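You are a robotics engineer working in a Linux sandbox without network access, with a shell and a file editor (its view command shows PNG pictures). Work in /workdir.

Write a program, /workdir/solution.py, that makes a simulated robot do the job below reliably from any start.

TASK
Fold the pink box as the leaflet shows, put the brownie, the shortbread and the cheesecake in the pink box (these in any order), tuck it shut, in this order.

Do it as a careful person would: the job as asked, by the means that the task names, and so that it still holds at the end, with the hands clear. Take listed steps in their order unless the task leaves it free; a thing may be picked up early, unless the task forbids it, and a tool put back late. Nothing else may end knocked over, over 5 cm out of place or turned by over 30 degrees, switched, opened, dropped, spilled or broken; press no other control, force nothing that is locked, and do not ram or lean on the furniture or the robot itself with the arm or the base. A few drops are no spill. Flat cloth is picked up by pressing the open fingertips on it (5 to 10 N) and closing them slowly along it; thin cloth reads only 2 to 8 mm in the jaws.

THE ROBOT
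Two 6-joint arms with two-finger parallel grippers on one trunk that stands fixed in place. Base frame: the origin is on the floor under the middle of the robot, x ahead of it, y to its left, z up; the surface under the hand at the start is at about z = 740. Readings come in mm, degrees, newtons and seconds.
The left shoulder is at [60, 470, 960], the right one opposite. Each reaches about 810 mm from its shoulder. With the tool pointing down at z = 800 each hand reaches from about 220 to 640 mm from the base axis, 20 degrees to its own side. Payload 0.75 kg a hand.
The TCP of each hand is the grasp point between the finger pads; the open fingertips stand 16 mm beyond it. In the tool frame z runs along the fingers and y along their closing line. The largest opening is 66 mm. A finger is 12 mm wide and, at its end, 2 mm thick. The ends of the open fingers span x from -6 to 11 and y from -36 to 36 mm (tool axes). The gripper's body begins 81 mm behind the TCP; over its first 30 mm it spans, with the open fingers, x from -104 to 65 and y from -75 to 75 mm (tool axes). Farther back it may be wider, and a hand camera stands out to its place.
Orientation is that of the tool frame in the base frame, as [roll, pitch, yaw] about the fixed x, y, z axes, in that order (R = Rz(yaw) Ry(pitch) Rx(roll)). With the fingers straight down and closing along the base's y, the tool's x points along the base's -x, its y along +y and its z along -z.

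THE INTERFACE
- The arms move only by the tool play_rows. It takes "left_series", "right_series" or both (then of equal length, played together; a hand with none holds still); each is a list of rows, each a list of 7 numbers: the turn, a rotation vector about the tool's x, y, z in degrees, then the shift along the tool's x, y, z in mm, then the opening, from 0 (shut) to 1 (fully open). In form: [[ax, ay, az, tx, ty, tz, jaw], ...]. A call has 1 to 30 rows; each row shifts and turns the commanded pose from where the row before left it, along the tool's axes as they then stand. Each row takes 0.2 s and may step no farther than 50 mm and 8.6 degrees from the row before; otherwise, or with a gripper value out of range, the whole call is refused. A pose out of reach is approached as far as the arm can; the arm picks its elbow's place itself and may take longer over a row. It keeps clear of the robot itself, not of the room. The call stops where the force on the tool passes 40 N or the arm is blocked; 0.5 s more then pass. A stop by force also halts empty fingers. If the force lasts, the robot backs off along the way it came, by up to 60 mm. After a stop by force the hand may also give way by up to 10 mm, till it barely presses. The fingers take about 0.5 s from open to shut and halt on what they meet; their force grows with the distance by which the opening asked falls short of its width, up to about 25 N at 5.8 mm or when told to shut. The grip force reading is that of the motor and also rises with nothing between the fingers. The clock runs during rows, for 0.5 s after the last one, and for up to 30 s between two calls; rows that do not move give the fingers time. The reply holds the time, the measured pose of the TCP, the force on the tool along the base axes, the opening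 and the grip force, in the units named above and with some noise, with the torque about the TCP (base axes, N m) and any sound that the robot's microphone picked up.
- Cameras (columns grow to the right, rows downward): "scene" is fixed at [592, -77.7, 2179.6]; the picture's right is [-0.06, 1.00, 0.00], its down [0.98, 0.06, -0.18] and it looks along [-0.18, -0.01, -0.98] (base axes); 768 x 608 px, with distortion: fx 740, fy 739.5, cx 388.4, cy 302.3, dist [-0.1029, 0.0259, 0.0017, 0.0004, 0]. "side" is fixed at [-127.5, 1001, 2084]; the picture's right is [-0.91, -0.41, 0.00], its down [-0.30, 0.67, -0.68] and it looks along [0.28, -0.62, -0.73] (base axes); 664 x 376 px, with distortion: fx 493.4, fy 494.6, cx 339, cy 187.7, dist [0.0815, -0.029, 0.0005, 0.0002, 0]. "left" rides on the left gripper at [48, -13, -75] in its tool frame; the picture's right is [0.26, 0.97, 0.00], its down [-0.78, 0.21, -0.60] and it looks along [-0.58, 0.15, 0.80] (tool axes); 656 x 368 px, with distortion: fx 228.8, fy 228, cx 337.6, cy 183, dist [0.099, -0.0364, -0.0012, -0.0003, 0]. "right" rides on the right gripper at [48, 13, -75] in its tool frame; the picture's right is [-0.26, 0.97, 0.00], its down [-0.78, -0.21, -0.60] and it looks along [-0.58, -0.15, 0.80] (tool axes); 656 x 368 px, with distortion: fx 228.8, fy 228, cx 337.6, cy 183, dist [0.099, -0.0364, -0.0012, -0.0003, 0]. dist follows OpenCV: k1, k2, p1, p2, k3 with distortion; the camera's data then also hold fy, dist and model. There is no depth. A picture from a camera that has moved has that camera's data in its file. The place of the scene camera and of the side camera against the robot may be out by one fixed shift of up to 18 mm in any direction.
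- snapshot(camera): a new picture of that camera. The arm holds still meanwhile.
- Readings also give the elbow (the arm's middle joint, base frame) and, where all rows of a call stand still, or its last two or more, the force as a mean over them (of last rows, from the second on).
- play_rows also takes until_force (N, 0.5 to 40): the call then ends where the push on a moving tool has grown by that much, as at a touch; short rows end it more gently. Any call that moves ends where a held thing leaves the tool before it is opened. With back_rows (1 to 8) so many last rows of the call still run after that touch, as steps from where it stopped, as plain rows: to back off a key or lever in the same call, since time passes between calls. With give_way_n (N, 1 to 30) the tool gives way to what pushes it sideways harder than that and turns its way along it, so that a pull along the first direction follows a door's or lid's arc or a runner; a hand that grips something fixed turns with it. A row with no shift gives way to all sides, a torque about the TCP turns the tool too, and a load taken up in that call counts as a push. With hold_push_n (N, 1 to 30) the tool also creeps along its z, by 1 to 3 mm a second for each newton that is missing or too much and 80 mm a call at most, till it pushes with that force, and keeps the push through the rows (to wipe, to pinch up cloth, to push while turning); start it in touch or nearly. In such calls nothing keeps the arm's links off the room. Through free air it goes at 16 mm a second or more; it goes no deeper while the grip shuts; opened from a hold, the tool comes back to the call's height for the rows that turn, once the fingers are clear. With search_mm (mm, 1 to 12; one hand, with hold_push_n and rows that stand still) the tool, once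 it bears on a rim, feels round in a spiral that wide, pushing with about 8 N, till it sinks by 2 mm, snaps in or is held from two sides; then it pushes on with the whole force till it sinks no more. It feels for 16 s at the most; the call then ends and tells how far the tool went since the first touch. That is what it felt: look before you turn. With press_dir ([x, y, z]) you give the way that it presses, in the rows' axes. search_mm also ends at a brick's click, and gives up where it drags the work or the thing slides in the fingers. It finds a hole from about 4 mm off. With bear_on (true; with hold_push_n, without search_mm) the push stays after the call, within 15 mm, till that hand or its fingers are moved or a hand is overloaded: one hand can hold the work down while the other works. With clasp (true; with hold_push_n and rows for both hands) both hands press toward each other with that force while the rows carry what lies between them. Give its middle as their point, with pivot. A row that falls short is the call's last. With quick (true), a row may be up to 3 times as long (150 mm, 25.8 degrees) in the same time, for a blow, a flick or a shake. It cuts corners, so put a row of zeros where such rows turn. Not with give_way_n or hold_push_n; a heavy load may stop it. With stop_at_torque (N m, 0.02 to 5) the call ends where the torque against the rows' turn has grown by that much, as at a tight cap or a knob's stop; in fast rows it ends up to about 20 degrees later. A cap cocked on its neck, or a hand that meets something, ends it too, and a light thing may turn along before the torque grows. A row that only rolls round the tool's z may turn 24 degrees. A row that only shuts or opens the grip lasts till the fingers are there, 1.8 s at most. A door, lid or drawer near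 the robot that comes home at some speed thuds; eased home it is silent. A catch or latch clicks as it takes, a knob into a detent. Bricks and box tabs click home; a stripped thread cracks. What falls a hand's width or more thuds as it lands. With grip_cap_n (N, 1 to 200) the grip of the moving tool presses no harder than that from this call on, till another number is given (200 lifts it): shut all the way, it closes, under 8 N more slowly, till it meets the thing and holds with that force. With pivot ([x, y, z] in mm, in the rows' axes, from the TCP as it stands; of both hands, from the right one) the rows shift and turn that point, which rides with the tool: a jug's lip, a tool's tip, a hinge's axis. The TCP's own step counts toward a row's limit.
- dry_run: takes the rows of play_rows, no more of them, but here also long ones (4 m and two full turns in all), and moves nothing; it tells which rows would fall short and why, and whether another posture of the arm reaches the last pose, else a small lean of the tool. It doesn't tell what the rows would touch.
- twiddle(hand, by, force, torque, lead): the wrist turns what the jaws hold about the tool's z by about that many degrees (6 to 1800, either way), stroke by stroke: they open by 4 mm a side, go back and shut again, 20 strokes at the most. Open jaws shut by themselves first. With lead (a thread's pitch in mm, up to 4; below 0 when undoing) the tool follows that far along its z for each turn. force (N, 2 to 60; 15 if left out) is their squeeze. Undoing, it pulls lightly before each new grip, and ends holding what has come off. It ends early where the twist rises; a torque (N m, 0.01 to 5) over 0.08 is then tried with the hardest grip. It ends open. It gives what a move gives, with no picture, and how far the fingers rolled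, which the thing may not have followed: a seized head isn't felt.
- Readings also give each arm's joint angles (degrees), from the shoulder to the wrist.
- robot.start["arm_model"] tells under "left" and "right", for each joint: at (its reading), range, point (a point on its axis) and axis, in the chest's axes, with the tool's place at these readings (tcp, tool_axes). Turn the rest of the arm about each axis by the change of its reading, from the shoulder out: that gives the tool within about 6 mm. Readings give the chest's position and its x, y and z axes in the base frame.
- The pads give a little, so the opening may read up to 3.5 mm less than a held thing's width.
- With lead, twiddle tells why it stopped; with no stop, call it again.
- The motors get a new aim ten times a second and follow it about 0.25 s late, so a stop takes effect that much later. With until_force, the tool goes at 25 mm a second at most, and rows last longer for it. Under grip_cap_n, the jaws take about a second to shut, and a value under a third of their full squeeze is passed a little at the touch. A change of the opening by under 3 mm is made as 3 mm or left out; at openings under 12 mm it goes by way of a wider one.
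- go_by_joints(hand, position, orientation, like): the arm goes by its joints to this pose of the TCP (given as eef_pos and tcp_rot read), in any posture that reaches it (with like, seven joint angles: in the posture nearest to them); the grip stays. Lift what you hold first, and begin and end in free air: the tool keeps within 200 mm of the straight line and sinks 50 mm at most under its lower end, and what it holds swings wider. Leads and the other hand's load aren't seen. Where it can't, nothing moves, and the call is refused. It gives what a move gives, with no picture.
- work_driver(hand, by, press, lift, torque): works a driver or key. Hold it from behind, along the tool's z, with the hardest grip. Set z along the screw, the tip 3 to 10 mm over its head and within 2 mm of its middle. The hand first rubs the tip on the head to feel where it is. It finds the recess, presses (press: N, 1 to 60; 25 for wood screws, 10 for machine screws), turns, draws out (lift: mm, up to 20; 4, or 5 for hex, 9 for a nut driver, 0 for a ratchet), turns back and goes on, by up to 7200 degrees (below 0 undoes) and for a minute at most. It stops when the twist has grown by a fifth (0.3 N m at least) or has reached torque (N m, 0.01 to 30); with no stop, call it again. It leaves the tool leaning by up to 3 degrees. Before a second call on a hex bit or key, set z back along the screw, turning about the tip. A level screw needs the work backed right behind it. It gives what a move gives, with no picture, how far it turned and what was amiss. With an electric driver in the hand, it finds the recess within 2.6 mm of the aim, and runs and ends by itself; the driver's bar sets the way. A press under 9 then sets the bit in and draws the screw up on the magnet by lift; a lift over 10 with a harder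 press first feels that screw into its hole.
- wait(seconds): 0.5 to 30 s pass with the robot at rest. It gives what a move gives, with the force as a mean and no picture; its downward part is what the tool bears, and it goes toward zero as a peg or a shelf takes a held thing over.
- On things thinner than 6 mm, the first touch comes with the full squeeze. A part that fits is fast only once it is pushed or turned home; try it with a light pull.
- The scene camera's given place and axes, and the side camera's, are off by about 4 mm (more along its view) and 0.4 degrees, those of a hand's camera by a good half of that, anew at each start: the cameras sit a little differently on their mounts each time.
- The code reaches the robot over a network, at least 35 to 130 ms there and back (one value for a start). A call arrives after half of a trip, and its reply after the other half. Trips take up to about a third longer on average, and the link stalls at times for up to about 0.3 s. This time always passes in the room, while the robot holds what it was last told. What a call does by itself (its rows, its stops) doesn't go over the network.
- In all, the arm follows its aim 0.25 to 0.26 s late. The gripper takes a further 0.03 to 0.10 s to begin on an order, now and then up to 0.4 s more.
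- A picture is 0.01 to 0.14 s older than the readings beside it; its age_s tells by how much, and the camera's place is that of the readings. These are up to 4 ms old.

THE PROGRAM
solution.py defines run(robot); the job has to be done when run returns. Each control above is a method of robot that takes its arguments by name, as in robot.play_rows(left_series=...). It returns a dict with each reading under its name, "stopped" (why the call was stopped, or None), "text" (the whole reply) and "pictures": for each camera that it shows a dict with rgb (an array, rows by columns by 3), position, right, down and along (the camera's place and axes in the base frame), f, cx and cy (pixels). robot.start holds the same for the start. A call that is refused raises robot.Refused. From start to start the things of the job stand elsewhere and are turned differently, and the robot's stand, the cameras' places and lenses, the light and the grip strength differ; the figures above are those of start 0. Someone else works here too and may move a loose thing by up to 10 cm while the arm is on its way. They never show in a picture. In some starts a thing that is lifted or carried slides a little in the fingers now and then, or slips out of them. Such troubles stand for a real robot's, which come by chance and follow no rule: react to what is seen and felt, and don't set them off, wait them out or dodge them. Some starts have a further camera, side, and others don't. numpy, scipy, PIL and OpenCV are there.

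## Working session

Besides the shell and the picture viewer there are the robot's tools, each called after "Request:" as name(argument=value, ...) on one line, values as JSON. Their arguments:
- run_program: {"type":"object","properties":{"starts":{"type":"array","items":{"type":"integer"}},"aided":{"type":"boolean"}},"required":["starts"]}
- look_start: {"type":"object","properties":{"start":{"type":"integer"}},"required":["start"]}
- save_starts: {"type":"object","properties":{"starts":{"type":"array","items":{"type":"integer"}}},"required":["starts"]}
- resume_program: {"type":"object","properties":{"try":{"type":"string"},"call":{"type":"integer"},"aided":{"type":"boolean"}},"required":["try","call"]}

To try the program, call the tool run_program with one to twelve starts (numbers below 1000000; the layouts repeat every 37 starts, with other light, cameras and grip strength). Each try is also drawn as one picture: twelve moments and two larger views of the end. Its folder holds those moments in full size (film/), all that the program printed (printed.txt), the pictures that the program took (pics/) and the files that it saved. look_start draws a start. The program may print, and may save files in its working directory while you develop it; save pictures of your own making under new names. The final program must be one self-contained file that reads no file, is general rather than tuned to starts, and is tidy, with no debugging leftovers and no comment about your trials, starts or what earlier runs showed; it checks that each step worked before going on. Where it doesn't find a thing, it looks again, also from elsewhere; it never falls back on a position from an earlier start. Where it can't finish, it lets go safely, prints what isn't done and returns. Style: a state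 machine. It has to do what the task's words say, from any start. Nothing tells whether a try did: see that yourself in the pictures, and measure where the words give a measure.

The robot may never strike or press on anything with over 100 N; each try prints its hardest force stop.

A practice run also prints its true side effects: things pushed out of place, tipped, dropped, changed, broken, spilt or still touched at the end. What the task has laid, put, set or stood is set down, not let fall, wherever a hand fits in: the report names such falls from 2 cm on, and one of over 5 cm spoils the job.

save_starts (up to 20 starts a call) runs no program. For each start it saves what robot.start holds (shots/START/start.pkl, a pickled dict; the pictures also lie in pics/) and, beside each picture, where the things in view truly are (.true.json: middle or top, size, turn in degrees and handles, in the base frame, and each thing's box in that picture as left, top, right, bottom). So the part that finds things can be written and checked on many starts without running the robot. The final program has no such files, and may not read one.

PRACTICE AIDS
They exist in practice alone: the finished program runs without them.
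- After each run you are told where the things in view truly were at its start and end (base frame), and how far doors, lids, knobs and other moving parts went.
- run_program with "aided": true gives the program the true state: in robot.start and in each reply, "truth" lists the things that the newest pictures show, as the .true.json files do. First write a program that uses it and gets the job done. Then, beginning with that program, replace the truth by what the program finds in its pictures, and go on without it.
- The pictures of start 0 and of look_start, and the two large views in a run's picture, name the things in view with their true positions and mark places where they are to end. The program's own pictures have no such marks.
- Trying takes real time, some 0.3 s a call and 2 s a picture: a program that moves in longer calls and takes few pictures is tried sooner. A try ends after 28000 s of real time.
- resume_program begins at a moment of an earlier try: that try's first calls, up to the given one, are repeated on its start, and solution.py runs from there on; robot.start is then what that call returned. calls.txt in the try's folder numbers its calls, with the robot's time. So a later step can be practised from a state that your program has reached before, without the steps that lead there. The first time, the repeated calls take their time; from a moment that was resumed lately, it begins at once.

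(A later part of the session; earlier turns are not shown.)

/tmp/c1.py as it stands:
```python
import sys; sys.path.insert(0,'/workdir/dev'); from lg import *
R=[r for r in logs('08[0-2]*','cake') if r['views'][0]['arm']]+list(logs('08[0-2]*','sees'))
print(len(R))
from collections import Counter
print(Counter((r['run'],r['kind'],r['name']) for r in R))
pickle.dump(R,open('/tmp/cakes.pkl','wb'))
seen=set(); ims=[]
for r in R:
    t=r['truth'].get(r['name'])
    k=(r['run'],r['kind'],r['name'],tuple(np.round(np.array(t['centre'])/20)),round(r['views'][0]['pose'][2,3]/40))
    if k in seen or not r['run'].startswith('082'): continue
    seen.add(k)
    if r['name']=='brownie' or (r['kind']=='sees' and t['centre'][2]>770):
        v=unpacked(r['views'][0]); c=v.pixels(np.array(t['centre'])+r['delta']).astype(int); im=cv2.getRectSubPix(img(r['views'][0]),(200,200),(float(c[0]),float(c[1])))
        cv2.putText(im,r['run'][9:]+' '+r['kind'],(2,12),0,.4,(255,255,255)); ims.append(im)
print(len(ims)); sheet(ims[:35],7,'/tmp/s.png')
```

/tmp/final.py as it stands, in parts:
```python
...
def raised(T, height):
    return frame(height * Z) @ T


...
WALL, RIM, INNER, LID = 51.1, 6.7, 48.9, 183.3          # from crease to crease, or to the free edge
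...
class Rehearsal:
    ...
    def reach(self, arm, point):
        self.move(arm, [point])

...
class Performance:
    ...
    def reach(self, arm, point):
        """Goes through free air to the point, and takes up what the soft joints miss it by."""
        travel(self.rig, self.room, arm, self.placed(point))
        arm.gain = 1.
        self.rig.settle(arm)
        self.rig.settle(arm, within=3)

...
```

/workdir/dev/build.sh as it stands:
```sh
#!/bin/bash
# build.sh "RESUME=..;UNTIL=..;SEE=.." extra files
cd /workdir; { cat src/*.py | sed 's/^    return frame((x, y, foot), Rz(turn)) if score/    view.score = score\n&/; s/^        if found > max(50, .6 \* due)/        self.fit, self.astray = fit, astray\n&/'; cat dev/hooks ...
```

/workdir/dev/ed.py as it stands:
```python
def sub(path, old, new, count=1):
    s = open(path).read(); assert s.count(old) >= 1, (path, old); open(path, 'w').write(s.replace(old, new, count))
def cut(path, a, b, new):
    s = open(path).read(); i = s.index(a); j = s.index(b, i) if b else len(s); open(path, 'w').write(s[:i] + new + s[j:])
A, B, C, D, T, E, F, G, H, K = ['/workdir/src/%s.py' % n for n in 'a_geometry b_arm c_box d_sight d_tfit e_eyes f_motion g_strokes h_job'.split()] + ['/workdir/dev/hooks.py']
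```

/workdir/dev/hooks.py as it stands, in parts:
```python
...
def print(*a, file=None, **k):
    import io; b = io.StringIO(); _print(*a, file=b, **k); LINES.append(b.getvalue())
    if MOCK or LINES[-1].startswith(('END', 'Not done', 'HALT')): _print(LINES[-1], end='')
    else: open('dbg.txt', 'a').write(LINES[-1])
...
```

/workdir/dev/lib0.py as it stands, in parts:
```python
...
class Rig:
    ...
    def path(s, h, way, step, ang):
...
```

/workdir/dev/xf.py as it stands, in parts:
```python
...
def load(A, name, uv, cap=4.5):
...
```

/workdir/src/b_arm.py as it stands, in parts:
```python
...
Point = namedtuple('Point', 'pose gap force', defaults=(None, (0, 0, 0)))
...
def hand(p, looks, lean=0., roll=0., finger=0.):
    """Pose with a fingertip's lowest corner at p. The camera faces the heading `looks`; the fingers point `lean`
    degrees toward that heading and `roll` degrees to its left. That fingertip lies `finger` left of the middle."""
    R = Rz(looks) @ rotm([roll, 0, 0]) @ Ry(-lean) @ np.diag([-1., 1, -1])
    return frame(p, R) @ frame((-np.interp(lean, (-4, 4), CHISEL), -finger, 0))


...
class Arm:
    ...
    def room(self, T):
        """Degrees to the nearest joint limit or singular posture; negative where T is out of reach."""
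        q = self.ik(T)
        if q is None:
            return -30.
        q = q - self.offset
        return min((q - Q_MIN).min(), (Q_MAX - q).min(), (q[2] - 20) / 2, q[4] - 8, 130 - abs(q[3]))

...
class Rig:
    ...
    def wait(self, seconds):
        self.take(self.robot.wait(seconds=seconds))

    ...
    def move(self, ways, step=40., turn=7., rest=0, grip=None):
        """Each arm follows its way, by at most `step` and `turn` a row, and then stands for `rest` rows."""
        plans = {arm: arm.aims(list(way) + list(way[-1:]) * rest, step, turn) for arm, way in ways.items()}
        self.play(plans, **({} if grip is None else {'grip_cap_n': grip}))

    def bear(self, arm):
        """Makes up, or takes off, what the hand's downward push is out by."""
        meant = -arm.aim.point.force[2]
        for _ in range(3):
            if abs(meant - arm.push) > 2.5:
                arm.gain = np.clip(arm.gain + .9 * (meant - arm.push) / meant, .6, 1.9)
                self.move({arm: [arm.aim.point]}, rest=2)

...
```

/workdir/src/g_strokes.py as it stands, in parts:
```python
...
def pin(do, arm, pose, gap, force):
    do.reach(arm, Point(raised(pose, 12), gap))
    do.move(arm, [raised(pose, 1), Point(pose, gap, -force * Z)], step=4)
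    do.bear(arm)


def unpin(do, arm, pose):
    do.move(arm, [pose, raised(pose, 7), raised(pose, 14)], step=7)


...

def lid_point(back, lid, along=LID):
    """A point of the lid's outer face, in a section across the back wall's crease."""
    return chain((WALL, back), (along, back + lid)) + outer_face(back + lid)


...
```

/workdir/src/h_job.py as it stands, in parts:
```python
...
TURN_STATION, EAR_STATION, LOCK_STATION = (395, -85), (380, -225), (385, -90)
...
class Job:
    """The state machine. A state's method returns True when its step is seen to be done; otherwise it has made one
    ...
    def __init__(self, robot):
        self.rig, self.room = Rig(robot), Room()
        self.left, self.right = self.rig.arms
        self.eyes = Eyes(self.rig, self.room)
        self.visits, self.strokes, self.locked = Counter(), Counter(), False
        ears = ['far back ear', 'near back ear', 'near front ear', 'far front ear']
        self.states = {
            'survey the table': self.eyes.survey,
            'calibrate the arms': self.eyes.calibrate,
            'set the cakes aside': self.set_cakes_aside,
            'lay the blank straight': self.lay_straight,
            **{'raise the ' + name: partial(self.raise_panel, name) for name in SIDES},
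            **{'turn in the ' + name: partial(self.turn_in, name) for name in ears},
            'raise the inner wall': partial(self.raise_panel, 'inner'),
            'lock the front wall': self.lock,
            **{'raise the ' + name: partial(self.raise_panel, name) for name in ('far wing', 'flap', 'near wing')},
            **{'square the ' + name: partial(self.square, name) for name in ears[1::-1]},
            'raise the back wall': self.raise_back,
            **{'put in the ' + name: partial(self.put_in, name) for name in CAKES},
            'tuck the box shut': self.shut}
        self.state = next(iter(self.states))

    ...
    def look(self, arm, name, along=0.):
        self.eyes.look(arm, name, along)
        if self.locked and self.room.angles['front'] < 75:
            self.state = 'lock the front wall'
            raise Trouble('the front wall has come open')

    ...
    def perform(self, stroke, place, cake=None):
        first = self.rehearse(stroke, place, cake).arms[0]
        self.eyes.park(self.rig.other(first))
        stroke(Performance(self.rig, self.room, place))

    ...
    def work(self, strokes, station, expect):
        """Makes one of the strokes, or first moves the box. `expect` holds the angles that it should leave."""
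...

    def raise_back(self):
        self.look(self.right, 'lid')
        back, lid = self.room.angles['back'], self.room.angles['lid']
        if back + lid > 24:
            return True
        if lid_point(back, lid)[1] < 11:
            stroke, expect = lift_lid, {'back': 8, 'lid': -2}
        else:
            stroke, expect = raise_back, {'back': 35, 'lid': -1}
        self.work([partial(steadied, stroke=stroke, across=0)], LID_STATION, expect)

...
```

View /workdir/runs/102_start78/film.png

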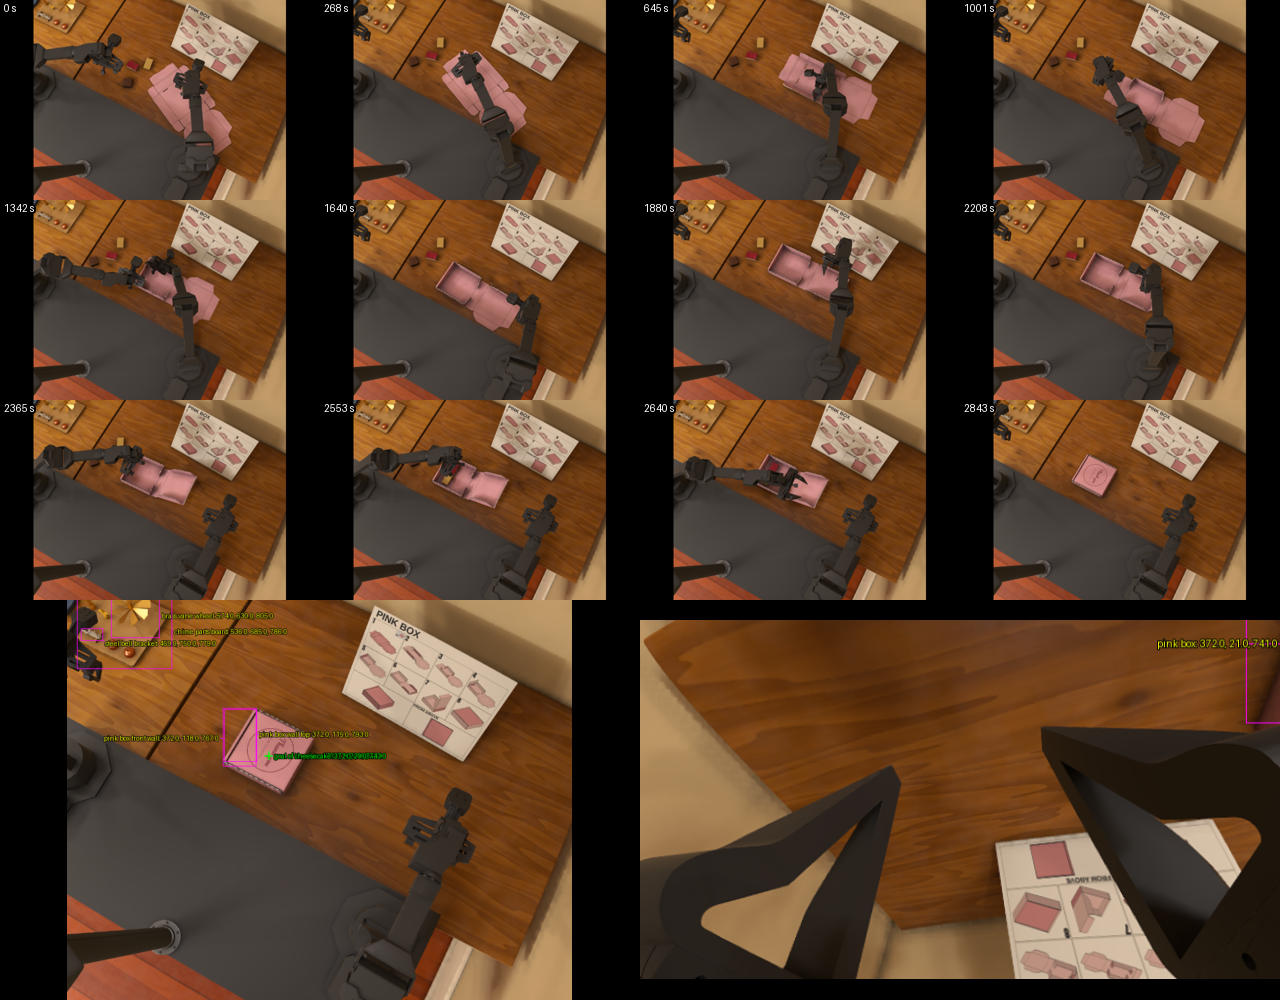

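```bash
cd /workdir; cat dev/lk.py; cat dev/dy.py; python3 - <<'EOF'
import pickle,glob
for f in sorted(glob.glob('/workdir/runs/101_start*/log.pkl')+glob.glob('/workdir/runs/096_start*/log.pkl')+glob.glob('/workdir/runs/091_start*/log.pkl')):
    L=[r for r in pickle.load(open(f,'rb')) if r['kind']=='look']
    A=L[-1]['angles']; print(f.split('/')[-2], {k:round(float(A[k]),1) for k in ('rim','inner','front')}, end=' | ')
EOF
```

```text
import sys,re; sys.path.insert(0,'/workdir/dev'); from lg import *
arm=Arm('left',pickle.load(open('/workdir/shots/0/start.pkl','rb')))
for f in sorted(sum((glob.glob(f'/workdir/runs/{r}*/dyn.pkl') for r in sys.argv[1:]),[])):
    D={d['n']:d for d in pickle.load(open(f,'rb'))}; L=open(f.replace('dyn.pkl','dbg.txt')).read().split('\n')
    for i,l in enumerate(L):
        m=re.match(r'\s*> (\d+) \d+s lock_front',l)
        if m:
            n0=int(m.group(1)); nx=next((x for x in L[i+1:] if 'look' in x),''); n1=int(nx.split()[1]) if nx else n0+70; out=[]; last=None
            for n in range(n0+1,n1):
                d=D.get(n); T=d and d['truth']; r=d and d['arms']['left']
                if d and 'pink box inner wall' in T and 'pink box wall top' in T and T['pink box front wall']['now']>85 and r['w']<60:
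                    arm.offset=r['offset']; arm.read({'left_tcp_rot':r['rot'],'left_eef_pos':r['pos'],'left_grip_width':r['w'],'left_force':r['F'],'left_joint angles':[0]*7})
                    s=(round(r['w']),round(r['gf']/4),round(T['pink box wall top']['now']/4))
                    if s!=last: out.append('%.0f/%.0fN/%.0f+%.0f/z%.0f'%(r['w'],r['gf'],T['pink box wall top']['now'],T['pink box inner wall']['now'],(arm.pose-r['goal'])[2,3]))
                    last=s
            print(f.split('/')[-2][2:].replace('_start',':'),' '.join(out[:4]+['..']+out[-3:] if len(out)>8 else out),'OK' if any('click' in x for x in L[i+1:i+3]) else 'FAIL')
import sys; sys.path.insert(0,'/workdir/dev'); from lg import *
# dy.py RUN from to arm
run,a,b=sys.argv[1],int(sys.argv[2]),int(sys.argv[3]); name=sys.argv[4] if len(sys.argv)>4 else 'right'
arm=Arm(name,pickle.load(open('/workdir/shots/0/start.pkl','rb')))
for d in pickle.load(open(f'/workdir/runs/{run}/dyn.pkl','rb')):
    if a<=d['n']<=b:
        r=d['arms'][name]; arm.offset=r['offset']; arm.read({name+'_tcp_rot':r['rot'],name+'_eef_pos':r['pos'],name+'_grip_width':r['w'],name+'_force':r['F'],name+'_joint angles':[0]*7})
        T=d['truth']; box=T.get('pink box'); 
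        ang=' '.join('%s=%.0f'%(SH[n],T['pink box '+t]['now']) for n,t in TN.items() if 'pink box '+t in T and abs(T['pink box '+t]['now'])>2 and (len(sys.argv)<6 or SH[n] in sys.argv[5:]))
        print(d['n'],'goal',r['goal'][:3,3].round(),'z',r['goal'][:3,2].round(2).tolist(),'miss',(arm.pose-r['goal'])[:3,3].round(1),'F',np.round(r['F']),'w %.1f/%.0f gf %.0f'%(r['w'],r['gap'],r['gf']),box and (box['centre'],box['yaw'],box['tilt']),ang)
091_start74 {'rim': 80.6, 'inner': 98.5, 'front': 89.5} | 091_start76 {'rim': 81.9, 'inner': 97.2, 'front': 89.5} | 091_start79 {'rim': 78.9, 'inner': 100.1, 'front': 89.6} | 091_start80 {'rim': 78.9, 'inner': 100.2, 'front': 89.6} | 091_start81 {'rim': 79.1, 'inner': 99.9, 'front': 89.5} | 091_start82 {'rim': 81.0, 'inner': 98.1, 'front': 89.5} | 091_start83 {'rim': 80.5, 'inner': 98.6, 'front': 89.5} | 091_start84 {'rim': 78.9, 'inner': 100.1, 'front': 89.6} | 091_start85 {'rim': 80.1, 'inner': 99.0, 'front': 89.5} | 091_start86 {'rim': 79.8, 'inner': 99.2, 'front': 89.5} | 091_start88 {'rim': 80.6, 'inner': 98.5, 'front': 89.5} | Traceback (most recent call last):
  File "<stdin>", line 4, in <module>
IndexError: list index out of range
```

```bash
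cd /workdir; python3 - <<'EOF'
import pickle,glob
for f in sorted(glob.glob('/workdir/runs/101_start*/log.pkl')+glob.glob('/workdir/runs/096_start*/log.pkl')):
    L=[r for r in pickle.load(open(f,'rb')) if r['kind']=='look' and 'angles' in r]
    if L: A=L[-1]['angles']; print(f.split('/')[-2], [round(float(A[k]),1) for k in ('rim','inner','front')], end=' | ')
EOF
echo; grep -n -A3 'lock_front' runs/102_start70/dbg.txt | cut -c1-200;  grep -n -A3 'lock_front' runs/101_start69/dbg.txt | cut -c1-200
```

```text
096_start63 [80.1, 99.0, 89.5] | 096_start64 [80.5, 98.6, 89.5] | 096_start67 [80.3, 98.8, 89.5] | 096_start68 [80.8, 98.3, 89.5] | 096_start92 [79.7, 99.3, 89.5] | 096_start93 [80.3, 98.8, 89.5] | 096_start94 [80.1, 98.9, 89.5] | 096_start95 [80.6, 98.5, 89.5] | 096_start96 [80.9, 98.2, 89.5] | 096_start97 [79.9, 99.2, 89.5] | 096_start98 [78.7, 100.3, 89.6] | 096_start99 [0.7, 0.8, 0.3] | 101_start102 [86.2, 93.0, 89.4] | 101_start136 [81.8, 97.3, 89.5] | 101_start69 [87.2, 92.0, 89.4] | 101_start70 [85.7, 93.4, 89.4] | 101_start71 [86.5, 92.7, 89.4] | 101_start72 [87.4, 91.8, 89.4] | 101_start73 [87.1, 92.0, 89.4] | 101_start75 [80.6, 98.4, 89.5] | 101_start78 [86.5, 92.7, 89.4] | 101_start87 [82.2, 96.9, 89.5] | 101_start90 [86.3, 92.8, 89.4] | 101_start91 [84.6, 94.5, 89.5] | 
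65:  > 395 946s lock_front margin 17
66-   !! 446 ['heard: click, click']
67-    look 456 front [416. -92.  89.] FW=90 RIM=81 IW=98 FS=89 ffe=90 NS=89 nfe=90 
68-Done: lock the front wall
76:  > 484 1138s lock_front margin 17
77-Trouble (lock the front wall): the inner wall did not roll over
78-    look 529 front [435. -90.  89.] FW=52 IW=38 ERR [ 0.1 -0.1 -0.1] ffe=6 nfe=7 q0.85/279
79-  > 529 1287s carry right near side -40 -1.0 0 [ 409. -102.   90.] margin 47
--
81:  > 546 1329s lock_front margin 17
82-Trouble (lock the front wall): the inner wall did not roll over
83-    look 581 front [419. -99.  89.] FW=51 ERR [ 0.1 -0.3 -0.1] ffe=6 nfe=8 q0.86/297
84:  > 581 1446s lock_front margin 17
85-Trouble (lock the front wall): the inner wall did not roll over
86-    look 614 front [428. -94.  88.] FW=51 ERR [ 0.4 -0.2  0.1] ffe=6 nfe=8 q0.85/290
87:  > 614 1564s lock_front margin 17
88-Trouble (lock the front wall): the inner wall did not roll over
89-    look 650 front [427. -94.  88.] FW=52 IW=43 ERR [ 0.2 -0.2 -0.1] ffe=6 nfe=7 q0.84/277
90:  > 650 1684s lock_front margin 17
91-Trouble (lock the front wall): the inner wall did not roll over
92-    look 686 front [431. -91.  87.] FW=51 ERR [ 0.5 -0.4  0.1] ffe=7 nfe=8 q0.84/278
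93:  > 686 1802s lock_front margin 17
94-Trouble (lock the front wall): the inner wall did not roll over
95-    look 721 front [439. -89.  87.] FW=52 IW=51 FS=86 NS=86 ERR [ 0.3 -0.3 -0.1] ffe=5 nfe=6 q0.83/281
96-  > 721 1922s carry right near side -40 -1.0 0 [ 409. -102.   90.] margin 55
--
98:  > 738 1964s lock_front margin 17
99-Trouble (lock the front wall): the inner wall did not roll over
100-    look 774 front [ 423. -100.   89.] FW=52 ERR [-0.  -0.2  0. ] ffe=6 nfe=7 q0.82/283
101:  > 774 2083s lock_front margin 17
102-Trouble (lock the front wall): the inner wall did not roll over
103-    look 810 front [418. -98.  89.] FW=53 ERR [-0.3 -0.1  0. ] ffe=7 nfe=7 q0.84/261
104:  > 810 2201s lock_front margin 17
105-Trouble (lock the front wall): the inner wall did not roll over
106-    look 843 front [426. -96.  88.] FW=52 ERR [ 0.3 -0.4  0.2] ffe=6 nfe=7 q0.84/285
107:  > 843 2315s lock_front margin 17
108-   !! 885 ['heard: click, click']
109-    look 899 front [430. -92.  89.] FW=89 RIM=87 IW=92 FS=89 ffe=90 NS=89 nfe=90 
110-Done: lock the front wall
```

```bash
cd /workdir; cat > dev/rim.py <<'EOF'
import sys; sys.path.insert(0,'/workdir/dev'); from lg import *
run,a,b=sys.argv[1],int(sys.argv[2]),int(sys.argv[3])
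for d in pickle.load(open(f'/workdir/runs/{run}/dyn.pkl','rb')):
    if a<=d['n']<=b:
        T=d['truth']; g=lambda n:T.get('pink box '+n,{}).get('now',np.nan); l,r=d['arms']['left'],d['arms']['right']
        print(d['n'],'t%.0f'%d['t'],'FW %.1f RIM %.1f IW %.1f'%(g('front wall'),g('wall top'),g('inner wall')),'L w%.1f gf%.0f Fz%.0f'%(l['w'],l['gf'],l['F'][2]),'R z%.1f Fz%.0f want %.0f'%(r['pos'][2],r['F'][2],-r['force'][2]))
EOF
python3 dev/rim.py 102_start70 415 456; echo; python3 dev/rim.py 101_start69 862 899
```

```text
415 t1000 FW 85.4 RIM 0.8 IW 70.5 L w66.0 gf0 Fz2 R z761.7 Fz14 want 16
416 t1002 FW 84.6 RIM 0.8 IW 70.5 L w66.0 gf0 Fz4 R z761.7 Fz15 want 16
417 t1009 FW 90.0 RIM 10.4 IW 117.8 L w27.2 gf16 Fz15 R z761.6 Fz14 want 16
418 t1010 FW 90.2 RIM 10.9 IW 118.9 L w26.4 gf12 Fz15 R z761.6 Fz14 want 16
419 t1016 FW 90.5 RIM 12.7 IW 123.1 L w24.7 gf6 Fz13 R z761.6 Fz15 want 16
420 t1018 FW 90.4 RIM 24.7 IW 126.3 L w18.0 gf17 Fz9 R z761.7 Fz14 want 16
421 t1027 FW 90.5 RIM 33.2 IW 126.3 L w14.5 gf21 Fz10 R z761.7 Fz13 want 16
422 t1030 FW 90.5 RIM 37.3 IW 125.2 L w13.4 gf16 Fz1 R z761.7 Fz16 want 16
423 t1039 FW 90.5 RIM 39.4 IW 125.1 L w12.8 gf15 Fz0 R z761.7 Fz14 want 16
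424 t1041 FW 90.5 RIM 40.5 IW 125.1 L w12.2 gf18 Fz-0 R z761.7 Fz14 want 16
425 t1050 FW 90.5 RIM 45.5 IW 123.9 L w11.1 gf15 Fz2 R z761.7 Fz15 want 16
426 t1053 FW 90.5 RIM 43.3 IW 124.6 L w11.4 gf18 Fz5 R z761.7 Fz14 want 16
427 t1061 FW 90.5 RIM 46.4 IW 124.0 L w10.5 gf16 Fz2 R z761.7 Fz14 want 16
428 t1066 FW 90.6 RIM 54.6 IW 122.6 L w8.7 gf21 Fz1 R z761.7 Fz15 want 16
429 t1067 FW 90.6 RIM 57.3 IW 121.6 L w8.2 gf22 Fz-0 R z776.3 Fz-4 want -0
430 t1068 FW 90.5 RIM 57.7 IW 121.4 L w8.2 gf21 Fz-0 R z857.2 Fz-2 want -0
431 t1074 FW 90.5 RIM 58.3 IW 120.9 L w8.2 gf21 Fz-1 R z861.3 Fz2 want -0
432 t1075 FW 90.5 RIM 58.4 IW 120.9 L w8.2 gf21 Fz0 R z860.2 Fz2 want -0
433 t1076 FW 90.5 RIM 58.5 IW 120.8 L w8.2 gf21 Fz0 R z859.8 Fz2 want -0
434 t1077 FW 90.5 RIM 58.6 IW 120.8 L w8.2 gf21 Fz-0 R z858.5 Fz3 want -0
435 t1078 FW 90.5 RIM 58.6 IW 120.7 L w8.2 gf21 Fz1 R z831.5 Fz2 want -0
436 t1079 FW 90.5 RIM 58.7 IW 120.6 L w8.0 gf21 Fz0 R z822.2 Fz2 want -0
437 t1080 FW 90.5 RIM 58.8 IW 120.6 L w8.2 gf21 Fz-0 R z821.3 Fz-2 want -0
438 t1081 FW 90.5 RIM 58.8 IW 120.5 L w8.2 gf21 Fz-0 R z821.5 Fz-1 want -0
439 t1082 FW 90.5 RIM 58.9 IW 120.5 L w8.2 gf21 Fz1 R z822.4 Fz-2 want -0
440 t1085 FW 90.5 RIM 59.4 IW 120.1 L w8.2 gf21 Fz-1 R z809.3 Fz10 want 10
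441 t1088 FW 90.5 RIM 60.2 IW 119.3 L w8.2 gf21 Fz0 R z809.2 Fz23 want 28
442 t1092 FW 90.5 RIM 60.6 IW 118.9 L w8.3 gf13 Fz0 R z809.2 Fz22 want 28
443 t1095 FW 90.5 RIM 61.0 IW 118.6 L w8.7 gf9 Fz0 R z809.2 Fz22 want 28
444 t1099 FW 90.4 RIM 62.3 IW 117.4 L w8.8 gf5 Fz-0 R z809.2 Fz20 want 28
445 t1103 FW 90.1 RIM 67.5 IW 112.1 L w9.2 gf3 Fz-0 R z808.8 Fz21 want 28
446 t1106 FW 89.6 RIM 80.4 IW 100.0 L w9.4 gf4 Fz0 R z807.1 Fz27 want 33
447 t1107 FW 89.5 RIM 80.9 IW 98.2 L w65.5 gf0 Fz-0 R z807.1 Fz27 want 33
448 t1109 FW 89.5 RIM 81.1 IW 98.0 L w65.5 gf0 Fz-4 R z807.0 Fz26 want 33
449 t1113 FW 89.5 RIM 81.3 IW 97.8 L w65.5 gf0 Fz-3 R z827.8 Fz-4 want -0
450 t1118 FW 89.5 RIM 81.3 IW 97.8 L w65.5 gf0 Fz-2 R z1010.6 Fz2 want -0
451 t1124 FW 89.5 RIM 81.3 IW 97.8 L w65.5 gf0 Fz-2 R z1009.6 Fz2 want -0
453 t1131 FW 89.5 RIM 81.3 IW 97.8 L w65.5 gf0 Fz0 R z1009.1 Fz2 want -0
454 t1132 FW 89.5 RIM 81.3 IW 97.8 L w65.5 gf0 Fz-0 R z1008.9 Fz1 want -0

862 t2366 FW 88.8 RIM 79.8 IW 87.8 L w13.8 gf27 Fz2 R z763.1 Fz1 want 16
863 t2374 FW 88.9 RIM 77.9 IW 90.8 L w13.2 gf26 Fz2 R z763.1 Fz-0 want 16
864 t2378 FW 89.0 RIM 76.1 IW 93.7 L w12.4 gf25 Fz0 R z763.0 Fz-0 want 16
865 t2386 FW 89.1 RIM 74.8 IW 95.9 L w12.0 gf24 Fz0 R z762.7 Fz-1 want 16
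866 t2388 FW 89.1 RIM 73.7 IW 97.8 L w11.6 gf27 Fz1 R z762.6 Fz-0 want 16
867 t2397 FW 89.3 RIM 72.4 IW 100.2 L w11.1 gf26 Fz0 R z762.6 Fz1 want 16
868 t2399 FW 90.0 RIM 70.6 IW 109.4 L w8.4 gf27 Fz1 R z762.6 Fz0 want 16
869 t2404 FW 89.9 RIM 71.6 IW 108.5 L w8.4 gf27 Fz1 R z762.7 Fz0 want 16
870 t2405 FW 89.9 RIM 71.6 IW 108.5 L w8.4 gf27 Fz1 R z795.5 Fz-4 want -0
871 t2406 FW 89.9 RIM 71.6 IW 108.5 L w8.4 gf27 Fz0 R z877.3 Fz-2 want -0
872 t2412 FW 89.9 RIM 71.6 IW 108.5 L w8.2 gf27 Fz0 R z883.7 Fz1 want -0
873 t2413 FW 89.9 RIM 71.6 IW 108.5 L w8.2 gf27 Fz-1 R z875.6 Fz2 want -0
874 t2414 FW 89.9 RIM 71.6 IW 108.5 L w8.2 gf27 Fz-0 R z868.1 Fz1 want -0
875 t2415 FW 89.9 RIM 71.6 IW 108.5 L w8.2 gf27 Fz-0 R z861.9 Fz2 want -0
876 t2416 FW 89.9 RIM 71.6 IW 108.5 L w8.2 gf27 Fz-1 R z859.6 Fz1 want -0
877 t2417 FW 89.9 RIM 71.6 IW 108.5 L w8.2 gf27 Fz0 R z837.3 Fz3 want -0
878 t2418 FW 89.9 RIM 71.6 IW 108.5 L w8.2 gf27 Fz-0 R z826.0 Fz2 want -0
879 t2419 FW 89.9 RIM 71.6 IW 108.5 L w8.2 gf27 Fz-1 R z824.3 Fz1 want -0
880 t2420 FW 89.9 RIM 71.6 IW 108.5 L w8.2 gf27 Fz0 R z823.4 Fz1 want -0
881 t2421 FW 89.9 RIM 71.6 IW 108.5 L w8.2 gf27 Fz-1 R z823.4 Fz1 want -0
882 t2422 FW 89.9 RIM 71.6 IW 108.5 L w8.2 gf27 Fz-0 R z823.3 Fz1 want -0
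883 t2425 FW 89.9 RIM 72.2 IW 108.0 L w8.2 gf27 Fz-4 R z807.6 Fz10 want 10
884 t2428 FW 89.8 RIM 73.9 IW 106.3 L w8.4 gf27 Fz-6 R z807.4 Fz24 want 28
885 t2432 FW 89.6 RIM 83.7 IW 96.8 L w9.0 gf12 Fz-6 R z805.9 Fz21 want 28
886 t2435 FW 89.6 RIM 84.4 IW 96.1 L w9.1 gf8 Fz-6 R z805.7 Fz21 want 28
887 t2439 FW 89.5 RIM 85.2 IW 95.2 L w9.2 gf6 Fz-4 R z805.5 Fz22 want 28
888 t2443 FW 89.5 RIM 85.6 IW 94.9 L w9.3 gf4 Fz-5 R z805.5 Fz20 want 28
889 t2446 FW 89.5 RIM 85.9 IW 94.6 L w9.3 gf4 Fz-5 R z805.6 Fz26 want 33
890 t2448 FW 89.5 RIM 86.4 IW 92.7 L w66.0 gf0 Fz0 R z805.5 Fz26 want 33
891 t2449 FW 89.4 RIM 86.6 IW 92.6 L w66.0 gf0 Fz-4 R z805.5 Fz24 want 33
892 t2453 FW 89.4 RIM 86.7 IW 92.5 L w66.0 gf0 Fz-3 R z827.1 Fz-4 want -0
893 t2458 FW 89.4 RIM 86.7 IW 92.5 L w66.0 gf0 Fz-2 R z986.5 Fz1 want -0
894 t2464 FW 89.4 RIM 86.7 IW 92.5 L w66.0 gf0 Fz-2 R z985.9 Fz1 want -0
896 t2471 FW 89.4 RIM 86.7 IW 92.5 L w66.0 gf0 Fz1 R z985.0 Fz2 want -0
897 t2473 FW 89.4 RIM 86.7 IW 92.5 L w66.0 gf0 Fz2 R z984.9 Fz1 want -0
```

```bash
cd /workdir; ls runs/102_start70 | grep ck_ | sort -t_ -k2 -n | tr '\n' ' '; cat dev/p1.py; cat > dev/r1.py <<'EOF'


def seat_rim(do, along, force, hold):
    pose = hand((82.4, along, 53), 0, 12)
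    do.reach(do.right, Point(raised(pose, 12), 0))
    do.move(do.right, [raised(pose, 1), Point(pose, 0, -force * Z)], step=4)
    do.bear(do.right)
    for _ in range(hold): do.move(do.right, [Point(pose, 0, -force * Z)], rest=14)
    unpin(do, do.right, pose)

def experiment(job):
    for force, hold in ((15, 2), (28, 4)):
        job.perform(partial(seat_rim, along=0, force=force, hold=hold), job.room.box)
        for _ in range(3):
            job.rig.wait(30); job.rig.move({job.right: [job.right.aim.point]})
EOF
dev/build.sh "RESUME='102_start70/ck_456.pkl'" r1.py
```

```text
ck_3.pkl ck_43.pkl ck_62.pkl ck_81.pkl ck_88.pkl ck_107.pkl ck_128.pkl ck_141.pkl ck_157.pkl ck_163.pkl ck_175.pkl ck_196.pkl ck_213.pkl ck_218.pkl ck_230.pkl ck_245.pkl ck_250.pkl ck_263.pkl ck_268.pkl ck_285.pkl ck_291.pkl ck_307.pkl ck_313.pkl ck_328.pkl ck_347.pkl ck_365.pkl ck_371.pkl ck_388.pkl ck_449.pkl ck_456.pkl ck_469.pkl ck_493.pkl ck_512.pkl ck_532.pkl ck_555.pkl ck_561.pkl ck_579.pkl ck_593.pkl ck_598.pkl ck_612.pkl ck_634.pkl ck_650.pkl ck_668.pkl ck_673.pkl ck_689.pkl ck_714.pkl ck_721.pkl ck_742.pkl ck_749.pkl ck_768.pkl ck_791.pkl ck_798.pkl ck_815.pkl ck_840.pkl ck_848.pkl ck_875.pkl ck_883.pkl ck_908.pkl ck_916.pkl ck_941.pkl ck_986.pkl _run = run
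def run(robot):
    global RESUME
    for r, ck in CANDS:
        t = float(open('/workdir/runs/%s/calls.txt' % r).read().split('\n')[ck-1].split()[1])
        if abs(t-robot.start['time_s']) < .25: RESUME = '%s/ck_%d.pkl' % (r, ck)
    _run(robot)
def experiment(job):
    name = job.state; job.states[name](); n = name[10:].replace('inner wall', 'inner'); job.look(job.right, n, FOLDS[n].along)
```

Request:
resume_program(try="102_start70", call=456, aided=true)

```text
start 70: the program ran to its end; ended at 1375 s after 36 calls; force stops 0; side effects: none; picture: runs/103_start70/film.png
truly, at the start (base frame, mm): pink box middle [285.0, -184.0, 741.0], turned 174.0 degrees; brownie middle [327.0, 240.0, 751.0], turned -19.0 degrees; pink box inside top [285.0, -186.0, 743.0], turned 174.0 degrees; shortbread middle [477.0, 39.0, 749.0], turned 110.0 degrees; cheesecake middle [372.0, 153.0, 751.0], turned -141.0 degrees; pink box left side middle [402.0, -197.0, 741.0], turned to 0.0 degrees (shut 90.0, open 0.0); pink box left back ear middle [389.0, -318.0, 741.0], turned to 0.0 degrees (shut 90.0, open 0.0); pink box inner wall middle [305.0, -6.0, 741.0], turned to 0.0 degrees (shut 90.0, open 0.0); pink box back wall middle [272.0, -306.0, 741.0], turned to -0.0 degrees (shut 90.0, open 0.0); pink box left front ear middle [415.0, -75.0, 741.0], turned to -0.0 degrees (shut 90.0, open 0.0); pink box front wall middle [299.0, -63.0, 741.0], turned to -0.0 degrees (shut 90.0, open 0.0); pink box wall top middle [302.0, -34.0, 741.0], turned to -0.0 degrees (shut 90.0, open 0.0); pink box right side middle [169.0, -172.0, 741.0], turned to 0.0 degrees (shut 90.0, open 0.0); pink box left lid wing middle [366.0, -437.0, 741.0], turned to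 0.0 degrees (shut 90.0, open 0.0); pink box lid middle [259.0, -422.0, 741.0], turned to 0.0 degrees (shut 90.0, open 0.0); pink box right front ear middle [182.0, -50.0, 741.0], turned to -0.0 degrees (shut 90.0, open 0.0)
truly, at the end (base frame, mm): pink box middle [412.0, -93.0, 742.0], turned 179.0 degrees; brownie middle [327.0, 240.0, 751.0], turned -19.0 degrees; pink box inside top [412.0, -94.0, 743.0], turned 179.0 degrees; shortbread middle [537.0, 307.0, 749.0], turned 137.0 degrees; cheesecake middle [456.0, 229.0, 751.0], turned -126.0 degrees; pink box wall top middle [413.0, 1.0, 793.0], turned to 88.8 degrees (shut 90.0, open 0.0); pink box inner wall middle [413.0, -3.0, 768.0], turned to 90.3 degrees (shut 90.0, open 0.0); pink box front wall middle [413.0, 4.0, 767.0], turned to 89.4 degrees (shut 90.0, open 0.0); pink box left front ear middle [476.0, 0.0, 767.0], turned to 89.6 degrees (shut 90.0, open 0.0); pink box left side middle [504.0, -94.0, 767.0], turned to 89.2 degrees (shut 90.0, open 0.0); pink box right side middle [320.0, -91.0, 767.0], turned to 89.2 degrees (shut 90.0, open 0.0); pink box left back ear middle [474.0, -192.0, 767.0], turned to 79.9 degrees (shut 90.0, open 0.0); pink box right back ear middle [346.0, -190.0, 767.0], turned to 78.3 degrees (shut 90.0, open 0.0); pink box back wall middle [410.0, -215.0, 742.0], turned to -0.1 degrees (shut 90.0, open 0.0); pink box lid middle [408.0, -332.0, 741.0], turned to 0.1 degrees (shut 90.0, open 0.0); box leaflet middle [740.0, -147.0, 873.0], turned -77.0 degrees
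truly, parts that move: pink box left side turns from 90 (shut) to 0 (open) degrees: 0 at the start, 0 to 137 on the way, 89.2 at the end; pink box left back ear turns from 90 (shut) to 0 (open) degrees: 0 at the start, -3.6 to 139.2 on the way, 79.9 at the end; pink box inner wall turns from 90 (shut) to 0 (open) degrees: 0 at the start, 0 to 126.3 on the way, 90.3 at the end; pink box back wall turns from 90 (shut) to 0 (open) degrees: -0 at the start, -1.4 to 1.1 on the way, -0.1 at the end; pink box left front ear turns from 90 (shut) to 0 (open) degrees: -0 at the start, -3.5 to 141.5 on the way, 89.6 at the end; pink box front wall turns from 90 (shut) to 0 (open) degrees: -0 at the start, -0.2 to 90.6 on the way, 89.4 at the end; pink box wall top turns from 90 (shut) to 0 (open) degrees: -0 at the start, -0 to 89.7 on the way, 88.8 at the end; pink box right side turns from 90 (shut) to 0 (open) degrees: 0 at the start, 0 to 137.5 on the way, 89.2 at the end
END raise the far wing troubles 0 visits 1 1 3 1 5 4 3 2 2 2 4 3 0 calls 492 sim 1375 real 47 cpu 1
```

```bash
cd /workdir; python3 dev/rim.py 103_start70 456 500; cat runs/103_start70/dbg.txt
```

```text
457 t1138 FW nan RIM nan IW nan L w65.5 gf0 Fz2 R z1008.8 Fz2 want -0
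458 t1144 FW 89.5 RIM 81.3 IW 97.8 L w65.5 gf0 Fz2 R z822.3 Fz1 want -0
459 t1145 FW 89.5 RIM 81.3 IW 97.8 L w65.5 gf0 Fz1 R z822.0 Fz-1 want -0
460 t1146 FW 89.5 RIM 81.3 IW 97.8 L w65.5 gf0 Fz1 R z820.7 Fz-2 want -0
461 t1147 FW 89.5 RIM 81.3 IW 97.8 L w65.5 gf0 Fz1 R z818.8 Fz-1 want -0
462 t1148 FW 89.5 RIM 81.3 IW 97.8 L w65.5 gf0 Fz1 R z819.8 Fz-3 want -0
463 t1149 FW 89.5 RIM 81.3 IW 97.8 L w65.5 gf0 Fz1 R z823.5 Fz-2 want -0
464 t1151 FW 89.5 RIM 81.3 IW 97.8 L w65.5 gf0 Fz1 R z809.9 Fz11 want 15
465 t1152 FW 89.5 RIM 81.3 IW 97.8 L w65.5 gf0 Fz1 R z809.9 Fz14 want 15
466 t1156 FW 89.5 RIM 81.3 IW 97.8 L w65.5 gf0 Fz1 R z809.9 Fz13 want 15
467 t1159 FW 89.5 RIM 81.3 IW 97.8 L w65.5 gf0 Fz0 R z809.9 Fz14 want 15
468 t1161 FW 89.5 RIM 81.3 IW 97.8 L w65.5 gf0 Fz-1 R z825.5 Fz-2 want -0
469 t1192 FW 89.5 RIM 81.3 IW 97.8 L w65.5 gf0 Fz-1 R z832.5 Fz-1 want -0
470 t1192 FW 89.5 RIM 81.3 IW 97.8 L w65.5 gf0 Fz0 R z832.7 Fz-1 want -0
471 t1223 FW 89.5 RIM 81.3 IW 97.8 L w65.5 gf0 Fz0 R z835.2 Fz0 want -0
472 t1224 FW 89.5 RIM 81.3 IW 97.8 L w65.5 gf0 Fz-0 R z835.3 Fz-0 want -0
473 t1254 FW 89.5 RIM 81.3 IW 97.8 L w65.5 gf0 Fz0 R z836.6 Fz-0 want -0
474 t1255 FW 89.5 RIM 81.3 IW 97.8 L w65.5 gf0 Fz-0 R z836.6 Fz-0 want -0
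475 t1257 FW 89.5 RIM 81.3 IW 97.8 L w65.5 gf0 Fz0 R z832.6 Fz1 want -0
476 t1258 FW 89.5 RIM 81.3 IW 97.8 L w65.5 gf0 Fz1 R z824.4 Fz2 want -0
477 t1259 FW 89.5 RIM 81.3 IW 97.8 L w65.5 gf0 Fz1 R z823.4 Fz0 want -0
478 t1260 FW 89.5 RIM 81.3 IW 97.8 L w65.5 gf0 Fz0 R z823.6 Fz2 want -0
479 t1261 FW 89.5 RIM 81.3 IW 97.8 L w65.5 gf0 Fz-1 R z819.6 Fz-1 want -0
480 t1263 FW 89.5 RIM 81.3 IW 97.8 L w65.5 gf0 Fz0 R z809.9 Fz24 want 28
481 t1264 FW 90.5 RIM 82.2 IW 97.0 L w65.5 gf0 Fz0 R z809.6 Fz26 want 28
482 t1268 FW 90.5 RIM 83.9 IW 95.6 L w65.5 gf0 Fz-0 R z809.4 Fz26 want 28
483 t1272 FW 90.5 RIM 86.1 IW 93.5 L w65.5 gf0 Fz-1 R z809.2 Fz25 want 28
484 t1275 FW 90.5 RIM 88.8 IW 91.1 L w65.5 gf0 Fz0 R z809.0 Fz25 want 28
485 t1279 FW 90.5 RIM 89.7 IW 90.3 L w65.5 gf0 Fz0 R z808.8 Fz25 want 28
486 t1281 FW 89.4 RIM 88.8 IW 90.3 L w65.5 gf0 Fz-1 R z818.9 Fz-3 want -0
487 t1311 FW 89.4 RIM 88.8 IW 90.3 L w65.5 gf0 Fz0 R z827.4 Fz-0 want -0
488 t1312 FW 89.4 RIM 88.8 IW 90.3 L w65.5 gf0 Fz-0 R z827.5 Fz-0 want -0
489 t1343 FW 89.4 RIM 88.8 IW 90.3 L w65.5 gf0 Fz-0 R z830.1 Fz-0 want -0
490 t1343 FW 89.4 RIM 88.8 IW 90.3 L w65.5 gf0 Fz-1 R z830.1 Fz-1 want -0
491 t1374 FW 89.4 RIM 88.8 IW 90.3 L w65.5 gf0 Fz-0 R z831.5 Fz0 want -0
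492 t1375 FW 89.4 RIM 88.8 IW 90.3 L w65.5 gf0 Fz-0 R z831.5 Fz-1 want -0
  > 456 1133s seat_rim 0 15 2 margin 56
  > 474 1255s seat_rim 0 28 4 margin 56
```

```bash
cd /workdir; grep -n "ROLLED" src/*.py; cat > /tmp/e2.py <<'EOF'
import sys; sys.path.insert(0,'/workdir/dev')
from ed import *
sub(G, """def lid_point(back, lid, along=LID):""", '''def level_rim(do, along):
    """Bears on the inner edge of the locked wall's rim with the slanted edge of the shut fingertips."""
    pose = hand((82.4, along, WALL + 2), 0, 12)
    pin(do, do.right, pose, 0, 30)
    do.wait(24)
    unpin(do, do.right, pose)


def lid_point(back, lid, along=LID):''')
sub(H, """            'lock the front wall': self.lock,
""", """            'lock the front wall': self.lock,
            'press its rim level': self.level,
""")
sub(H, """    def raise_back(self):""", '''    def level(self):
        """The tabs click home while the rim still slopes a little."""
        self.look(self.right, 'front')
        if self.strokes[self.state]:
            return True
        self.work([partial(level_rim, along=along) for along in (0, 25, -25)], LOCK_STATION, {})

    def raise_back(self):''')
EOF
python3 /tmp/e2.py; for s in 69 71 87 91 116 117; do grep -B1 'Done: lock' runs/102_start$s/dbg.txt | head -1 | cut -c1-60; done
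```

```text
src/c_box.py:53:ROLLED = {'front': 90, 'rim': 80, 'inner': 99, 'near front ear': 90, 'far front ear': 90}       # the finished front
src/c_box.py:54:UNROLLED = {'front': 56, 'rim': 12, 'inner': 98, 'near front ear': 85, 'far front ear': 85}     # and sprung open again
src/e_eyes.py:160:                shapes.append({**room.angles, **UNROLLED})
src/e_eyes.py:167:                room.angles.update(ROLLED)
src/h_job.py:202:            self.work([lock_front], LOCK_STATION, {**ROLLED, 'near side': 88, 'far side': 88})
    look 527 front [427. -93.  90.] FW=90 RIM=82 IW=97 FS=89
    look 481 front [423. -99.  89.] FW=90 RIM=80 IW=99 FS=89
    look 521 front [427. -88.  90.] FW=90 RIM=80 IW=100 FS=8
    look 581 front [ 428. -105.   89.] FW=90 RIM=79 IW=100 F
    look 482 front [415. -93.  89.] FW=90 RIM=81 IW=98 FS=89
    look 621 front [435. -88.  87.] FW=90 RIM=80 IW=99 FS=89
```

```bash
cd /workdir; python3 - <<'EOF'
import sys; sys.path.insert(0,'/workdir/dev')
from ed import *
sub(H, "for along in (0, 25, -25)], LOCK_STATION, {})", "for along in (0, 25, -25)], self.room.box[:2, 3], {})")
sub(C, "'rim': 80, 'inner': 99,", "'rim': 86, 'inner': 93,")
EOF
sed -n 1,7p dev/p1.py > dev/c1.py; dev/build.sh "CANDS=[('102_start69',527),('102_start71',481),('102_start87',521),('102_start91',581),('102_start117',621)];UNTIL='raise the far wing'" c1.py; tail -9 solution.py; ls runs/102_start69/ck_527.pkl runs/102_start71/ck_481.pkl runs/102_start87/ck_521.pkl runs/102_start91/ck_581.pkl runs/102_start117/ck_621.pkl
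```

```text
RESUME = UNTIL = None; SEE = 2; VISITS = 99
CANDS=[('102_start69',527),('102_start71',481),('102_start87',521),('102_start91',581),('102_start117',621)];UNTIL='raise the far wing'
_run = run
def run(robot):
    global RESUME
    for r, ck in CANDS:
        t = float(open('/workdir/runs/%s/calls.txt' % r).read().split('\n')[ck-1].split()[1])
        if abs(t-robot.start['time_s']) < .25: RESUME = '%s/ck_%d.pkl' % (r, ck)
    _run(robot)
runs/102_start117/ck_621.pkl
runs/102_start69/ck_527.pkl
runs/102_start71/ck_481.pkl
runs/102_start87/ck_521.pkl
runs/102_start91/ck_581.pkl
```

```bash
cd /workdir; cat > dev/r2.py <<'EOF'
def experiment(job):
    job.state = 'press its rim level'; Job.run(job)
EOF
dev/build.sh "RESUME='102_start70/ck_456.pkl';UNTIL='raise the flap'" r2.py
```

```text
(no output)
```

Request:
resume_program(try="102_start70", call=456, aided=true)

```text
start 70: the program ran to its end; ended at 1451 s after 117 calls; force stops 0; side effects: none; picture: runs/104_start70/film.png
truly, at the start (base frame, mm): pink box middle [285.0, -184.0, 741.0], turned 174.0 degrees; brownie middle [327.0, 240.0, 751.0], turned -19.0 degrees; pink box inside top [285.0, -186.0, 743.0], turned 174.0 degrees; shortbread middle [477.0, 39.0, 749.0], turned 110.0 degrees; cheesecake middle [372.0, 153.0, 751.0], turned -141.0 degrees; pink box left side middle [402.0, -197.0, 741.0], turned to 0.0 degrees (shut 90.0, open 0.0); pink box left back ear middle [389.0, -318.0, 741.0], turned to 0.0 degrees (shut 90.0, open 0.0); pink box inner wall middle [305.0, -6.0, 741.0], turned to 0.0 degrees (shut 90.0, open 0.0); pink box back wall middle [272.0, -306.0, 741.0], turned to -0.0 degrees (shut 90.0, open 0.0); pink box left front ear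 middle [415.0, -75.0, 741.0], turned to -0.0 degrees (shut 90.0, open 0.0); pink box front wall middle [299.0, -63.0, 741.0], turned to -0.0 degrees (shut 90.0, open 0.0); pink box wall top middle [302.0, -34.0, 741.0], turned to -0.0 degrees (shut 90.0, open 0.0); pink box right side middle [169.0, -172.0, 741.0], turned to 0.0 degrees (shut 90.0, open 0.0); pink box left lid wing middle [366.0, -437.0, 741.0], turned to 0.0 degrees (shut 90.0, open 0.0); pink box lid middle [259.0, -422.0, 741.0], turned to 0.0 degrees (shut 90.0, open 0.0); pink box right front ear middle [182.0, -50.0, 741.0], turned to -0.0 degrees (shut 90.0, open 0.0)
truly, at the end (base frame, mm): pink box middle [333.0, -27.0, 742.0], turned 178.0 degrees; brownie middle [327.0, 240.0, 751.0], turned -19.0 degrees; pink box inside top [333.0, -28.0, 743.0], turned 178.0 degrees; shortbread middle [537.0, 307.0, 749.0], turned 137.0 degrees; cheesecake middle [456.0, 229.0, 751.0], turned -126.0 degrees; pink box left lid wing middle [407.0, -273.0, 761.0], turned to 96.9 degrees (shut 90.0, open 0.0); pink box left back ear middle [392.0, -128.0, 767.0], turned to 79.8 degrees (shut 90.0, open 0.0); pink box lid middle [323.0, -266.0, 741.0], turned to 0.0 degrees (shut 90.0, open 0.0); pink box back wall middle [328.0, -149.0, 742.0], turned to -0.0 degrees (shut 90.0, open 0.0); pink box lid flap middle [318.0, -378.0, 742.0], turned to 0.3 degrees (shut 90.0, open 0.0); pink box right back ear middle [265.0, -123.0, 767.0], turned to 78.3 degrees (shut 90.0, open 0.0); pink box left side middle [424.0, -31.0, 767.0], turned to 89.6 degrees (shut 90.0, open 0.0); pink box right lid wing middle [215.0, -265.0, 742.0], turned to 0.9 degrees (shut 90.0, open 0.0); box leaflet middle [740.0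, -147.0, 873.0], turned -77.0 degrees; pink box right side middle [241.0, -23.0, 767.0], turned to 89.6 degrees (shut 90.0, open 0.0); pink box wall top middle [337.0, 67.0, 792.0], turned to 92.5 degrees (shut 90.0, open 0.0)
truly, parts that move: pink box left side turns from 90 (shut) to 0 (open) degrees: 0 at the start, 0 to 89.7 on the way, 89.6 at the end; pink box left back ear turns from 90 (shut) to 0 (open) degrees: 0 at the start, 0 to 79.9 on the way, 79.8 at the end; pink box inner wall turns from 90 (shut) to 0 (open) degrees: 0 at the start, 0 to 97.8 on the way, 86.7 at the end; pink box back wall turns from 90 (shut) to 0 (open) degrees: -0 at the start, -0.2 to -0 on the way, -0 at the end; pink box left front ear turns from 90 (shut) to 0 (open) degrees: -0 at the start, -0 to 89.6 on the way, 89.6 at the end; pink box front wall turns from 90 (shut) to 0 (open) degrees: -0 at the start, -0 to 90.5 on the way, 89.5 at the end; pink box wall top turns from 90 (shut) to 0 (open) degrees: -0 at the start, -0 to 94 on the way, 92.5 at the end; pink box right side turns from 90 (shut) to 0 (open) degrees: 0 at the start, 0 to 89.8 on the way, 89.6 at the end
HALT call 573
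END raise the flap troubles 0 visits 1 1 3 1 5 4 3 2 2 2 4 3 6 2 1 calls 573 sim 1450 real 104 cpu 6
```

```bash
cd /workdir; python3 - <<'EOF'
import sys; sys.path.insert(0,'/workdir/dev')
from ed import *
sub(G, """    pin(do, do.right, pose, 0, 30)
    do.wait(24)""", """    pin(do, do.right, pose, 0, 29)
    do.wait(18)""")
EOF
rm -rf /tmp/src_102; cp -r src /tmp/src_102; dev/build.sh "SEE=2"; python3 -c "print([(s,s%37) for s in (111,112,113,114,115,118,119,120,121,122,123,124)])"
```

```text
[(111, 0), (112, 1), (113, 2), (114, 3), (115, 4), (118, 7), (119, 8), (120, 9), (121, 10), (122, 11), (123, 12), (124, 13)]
```

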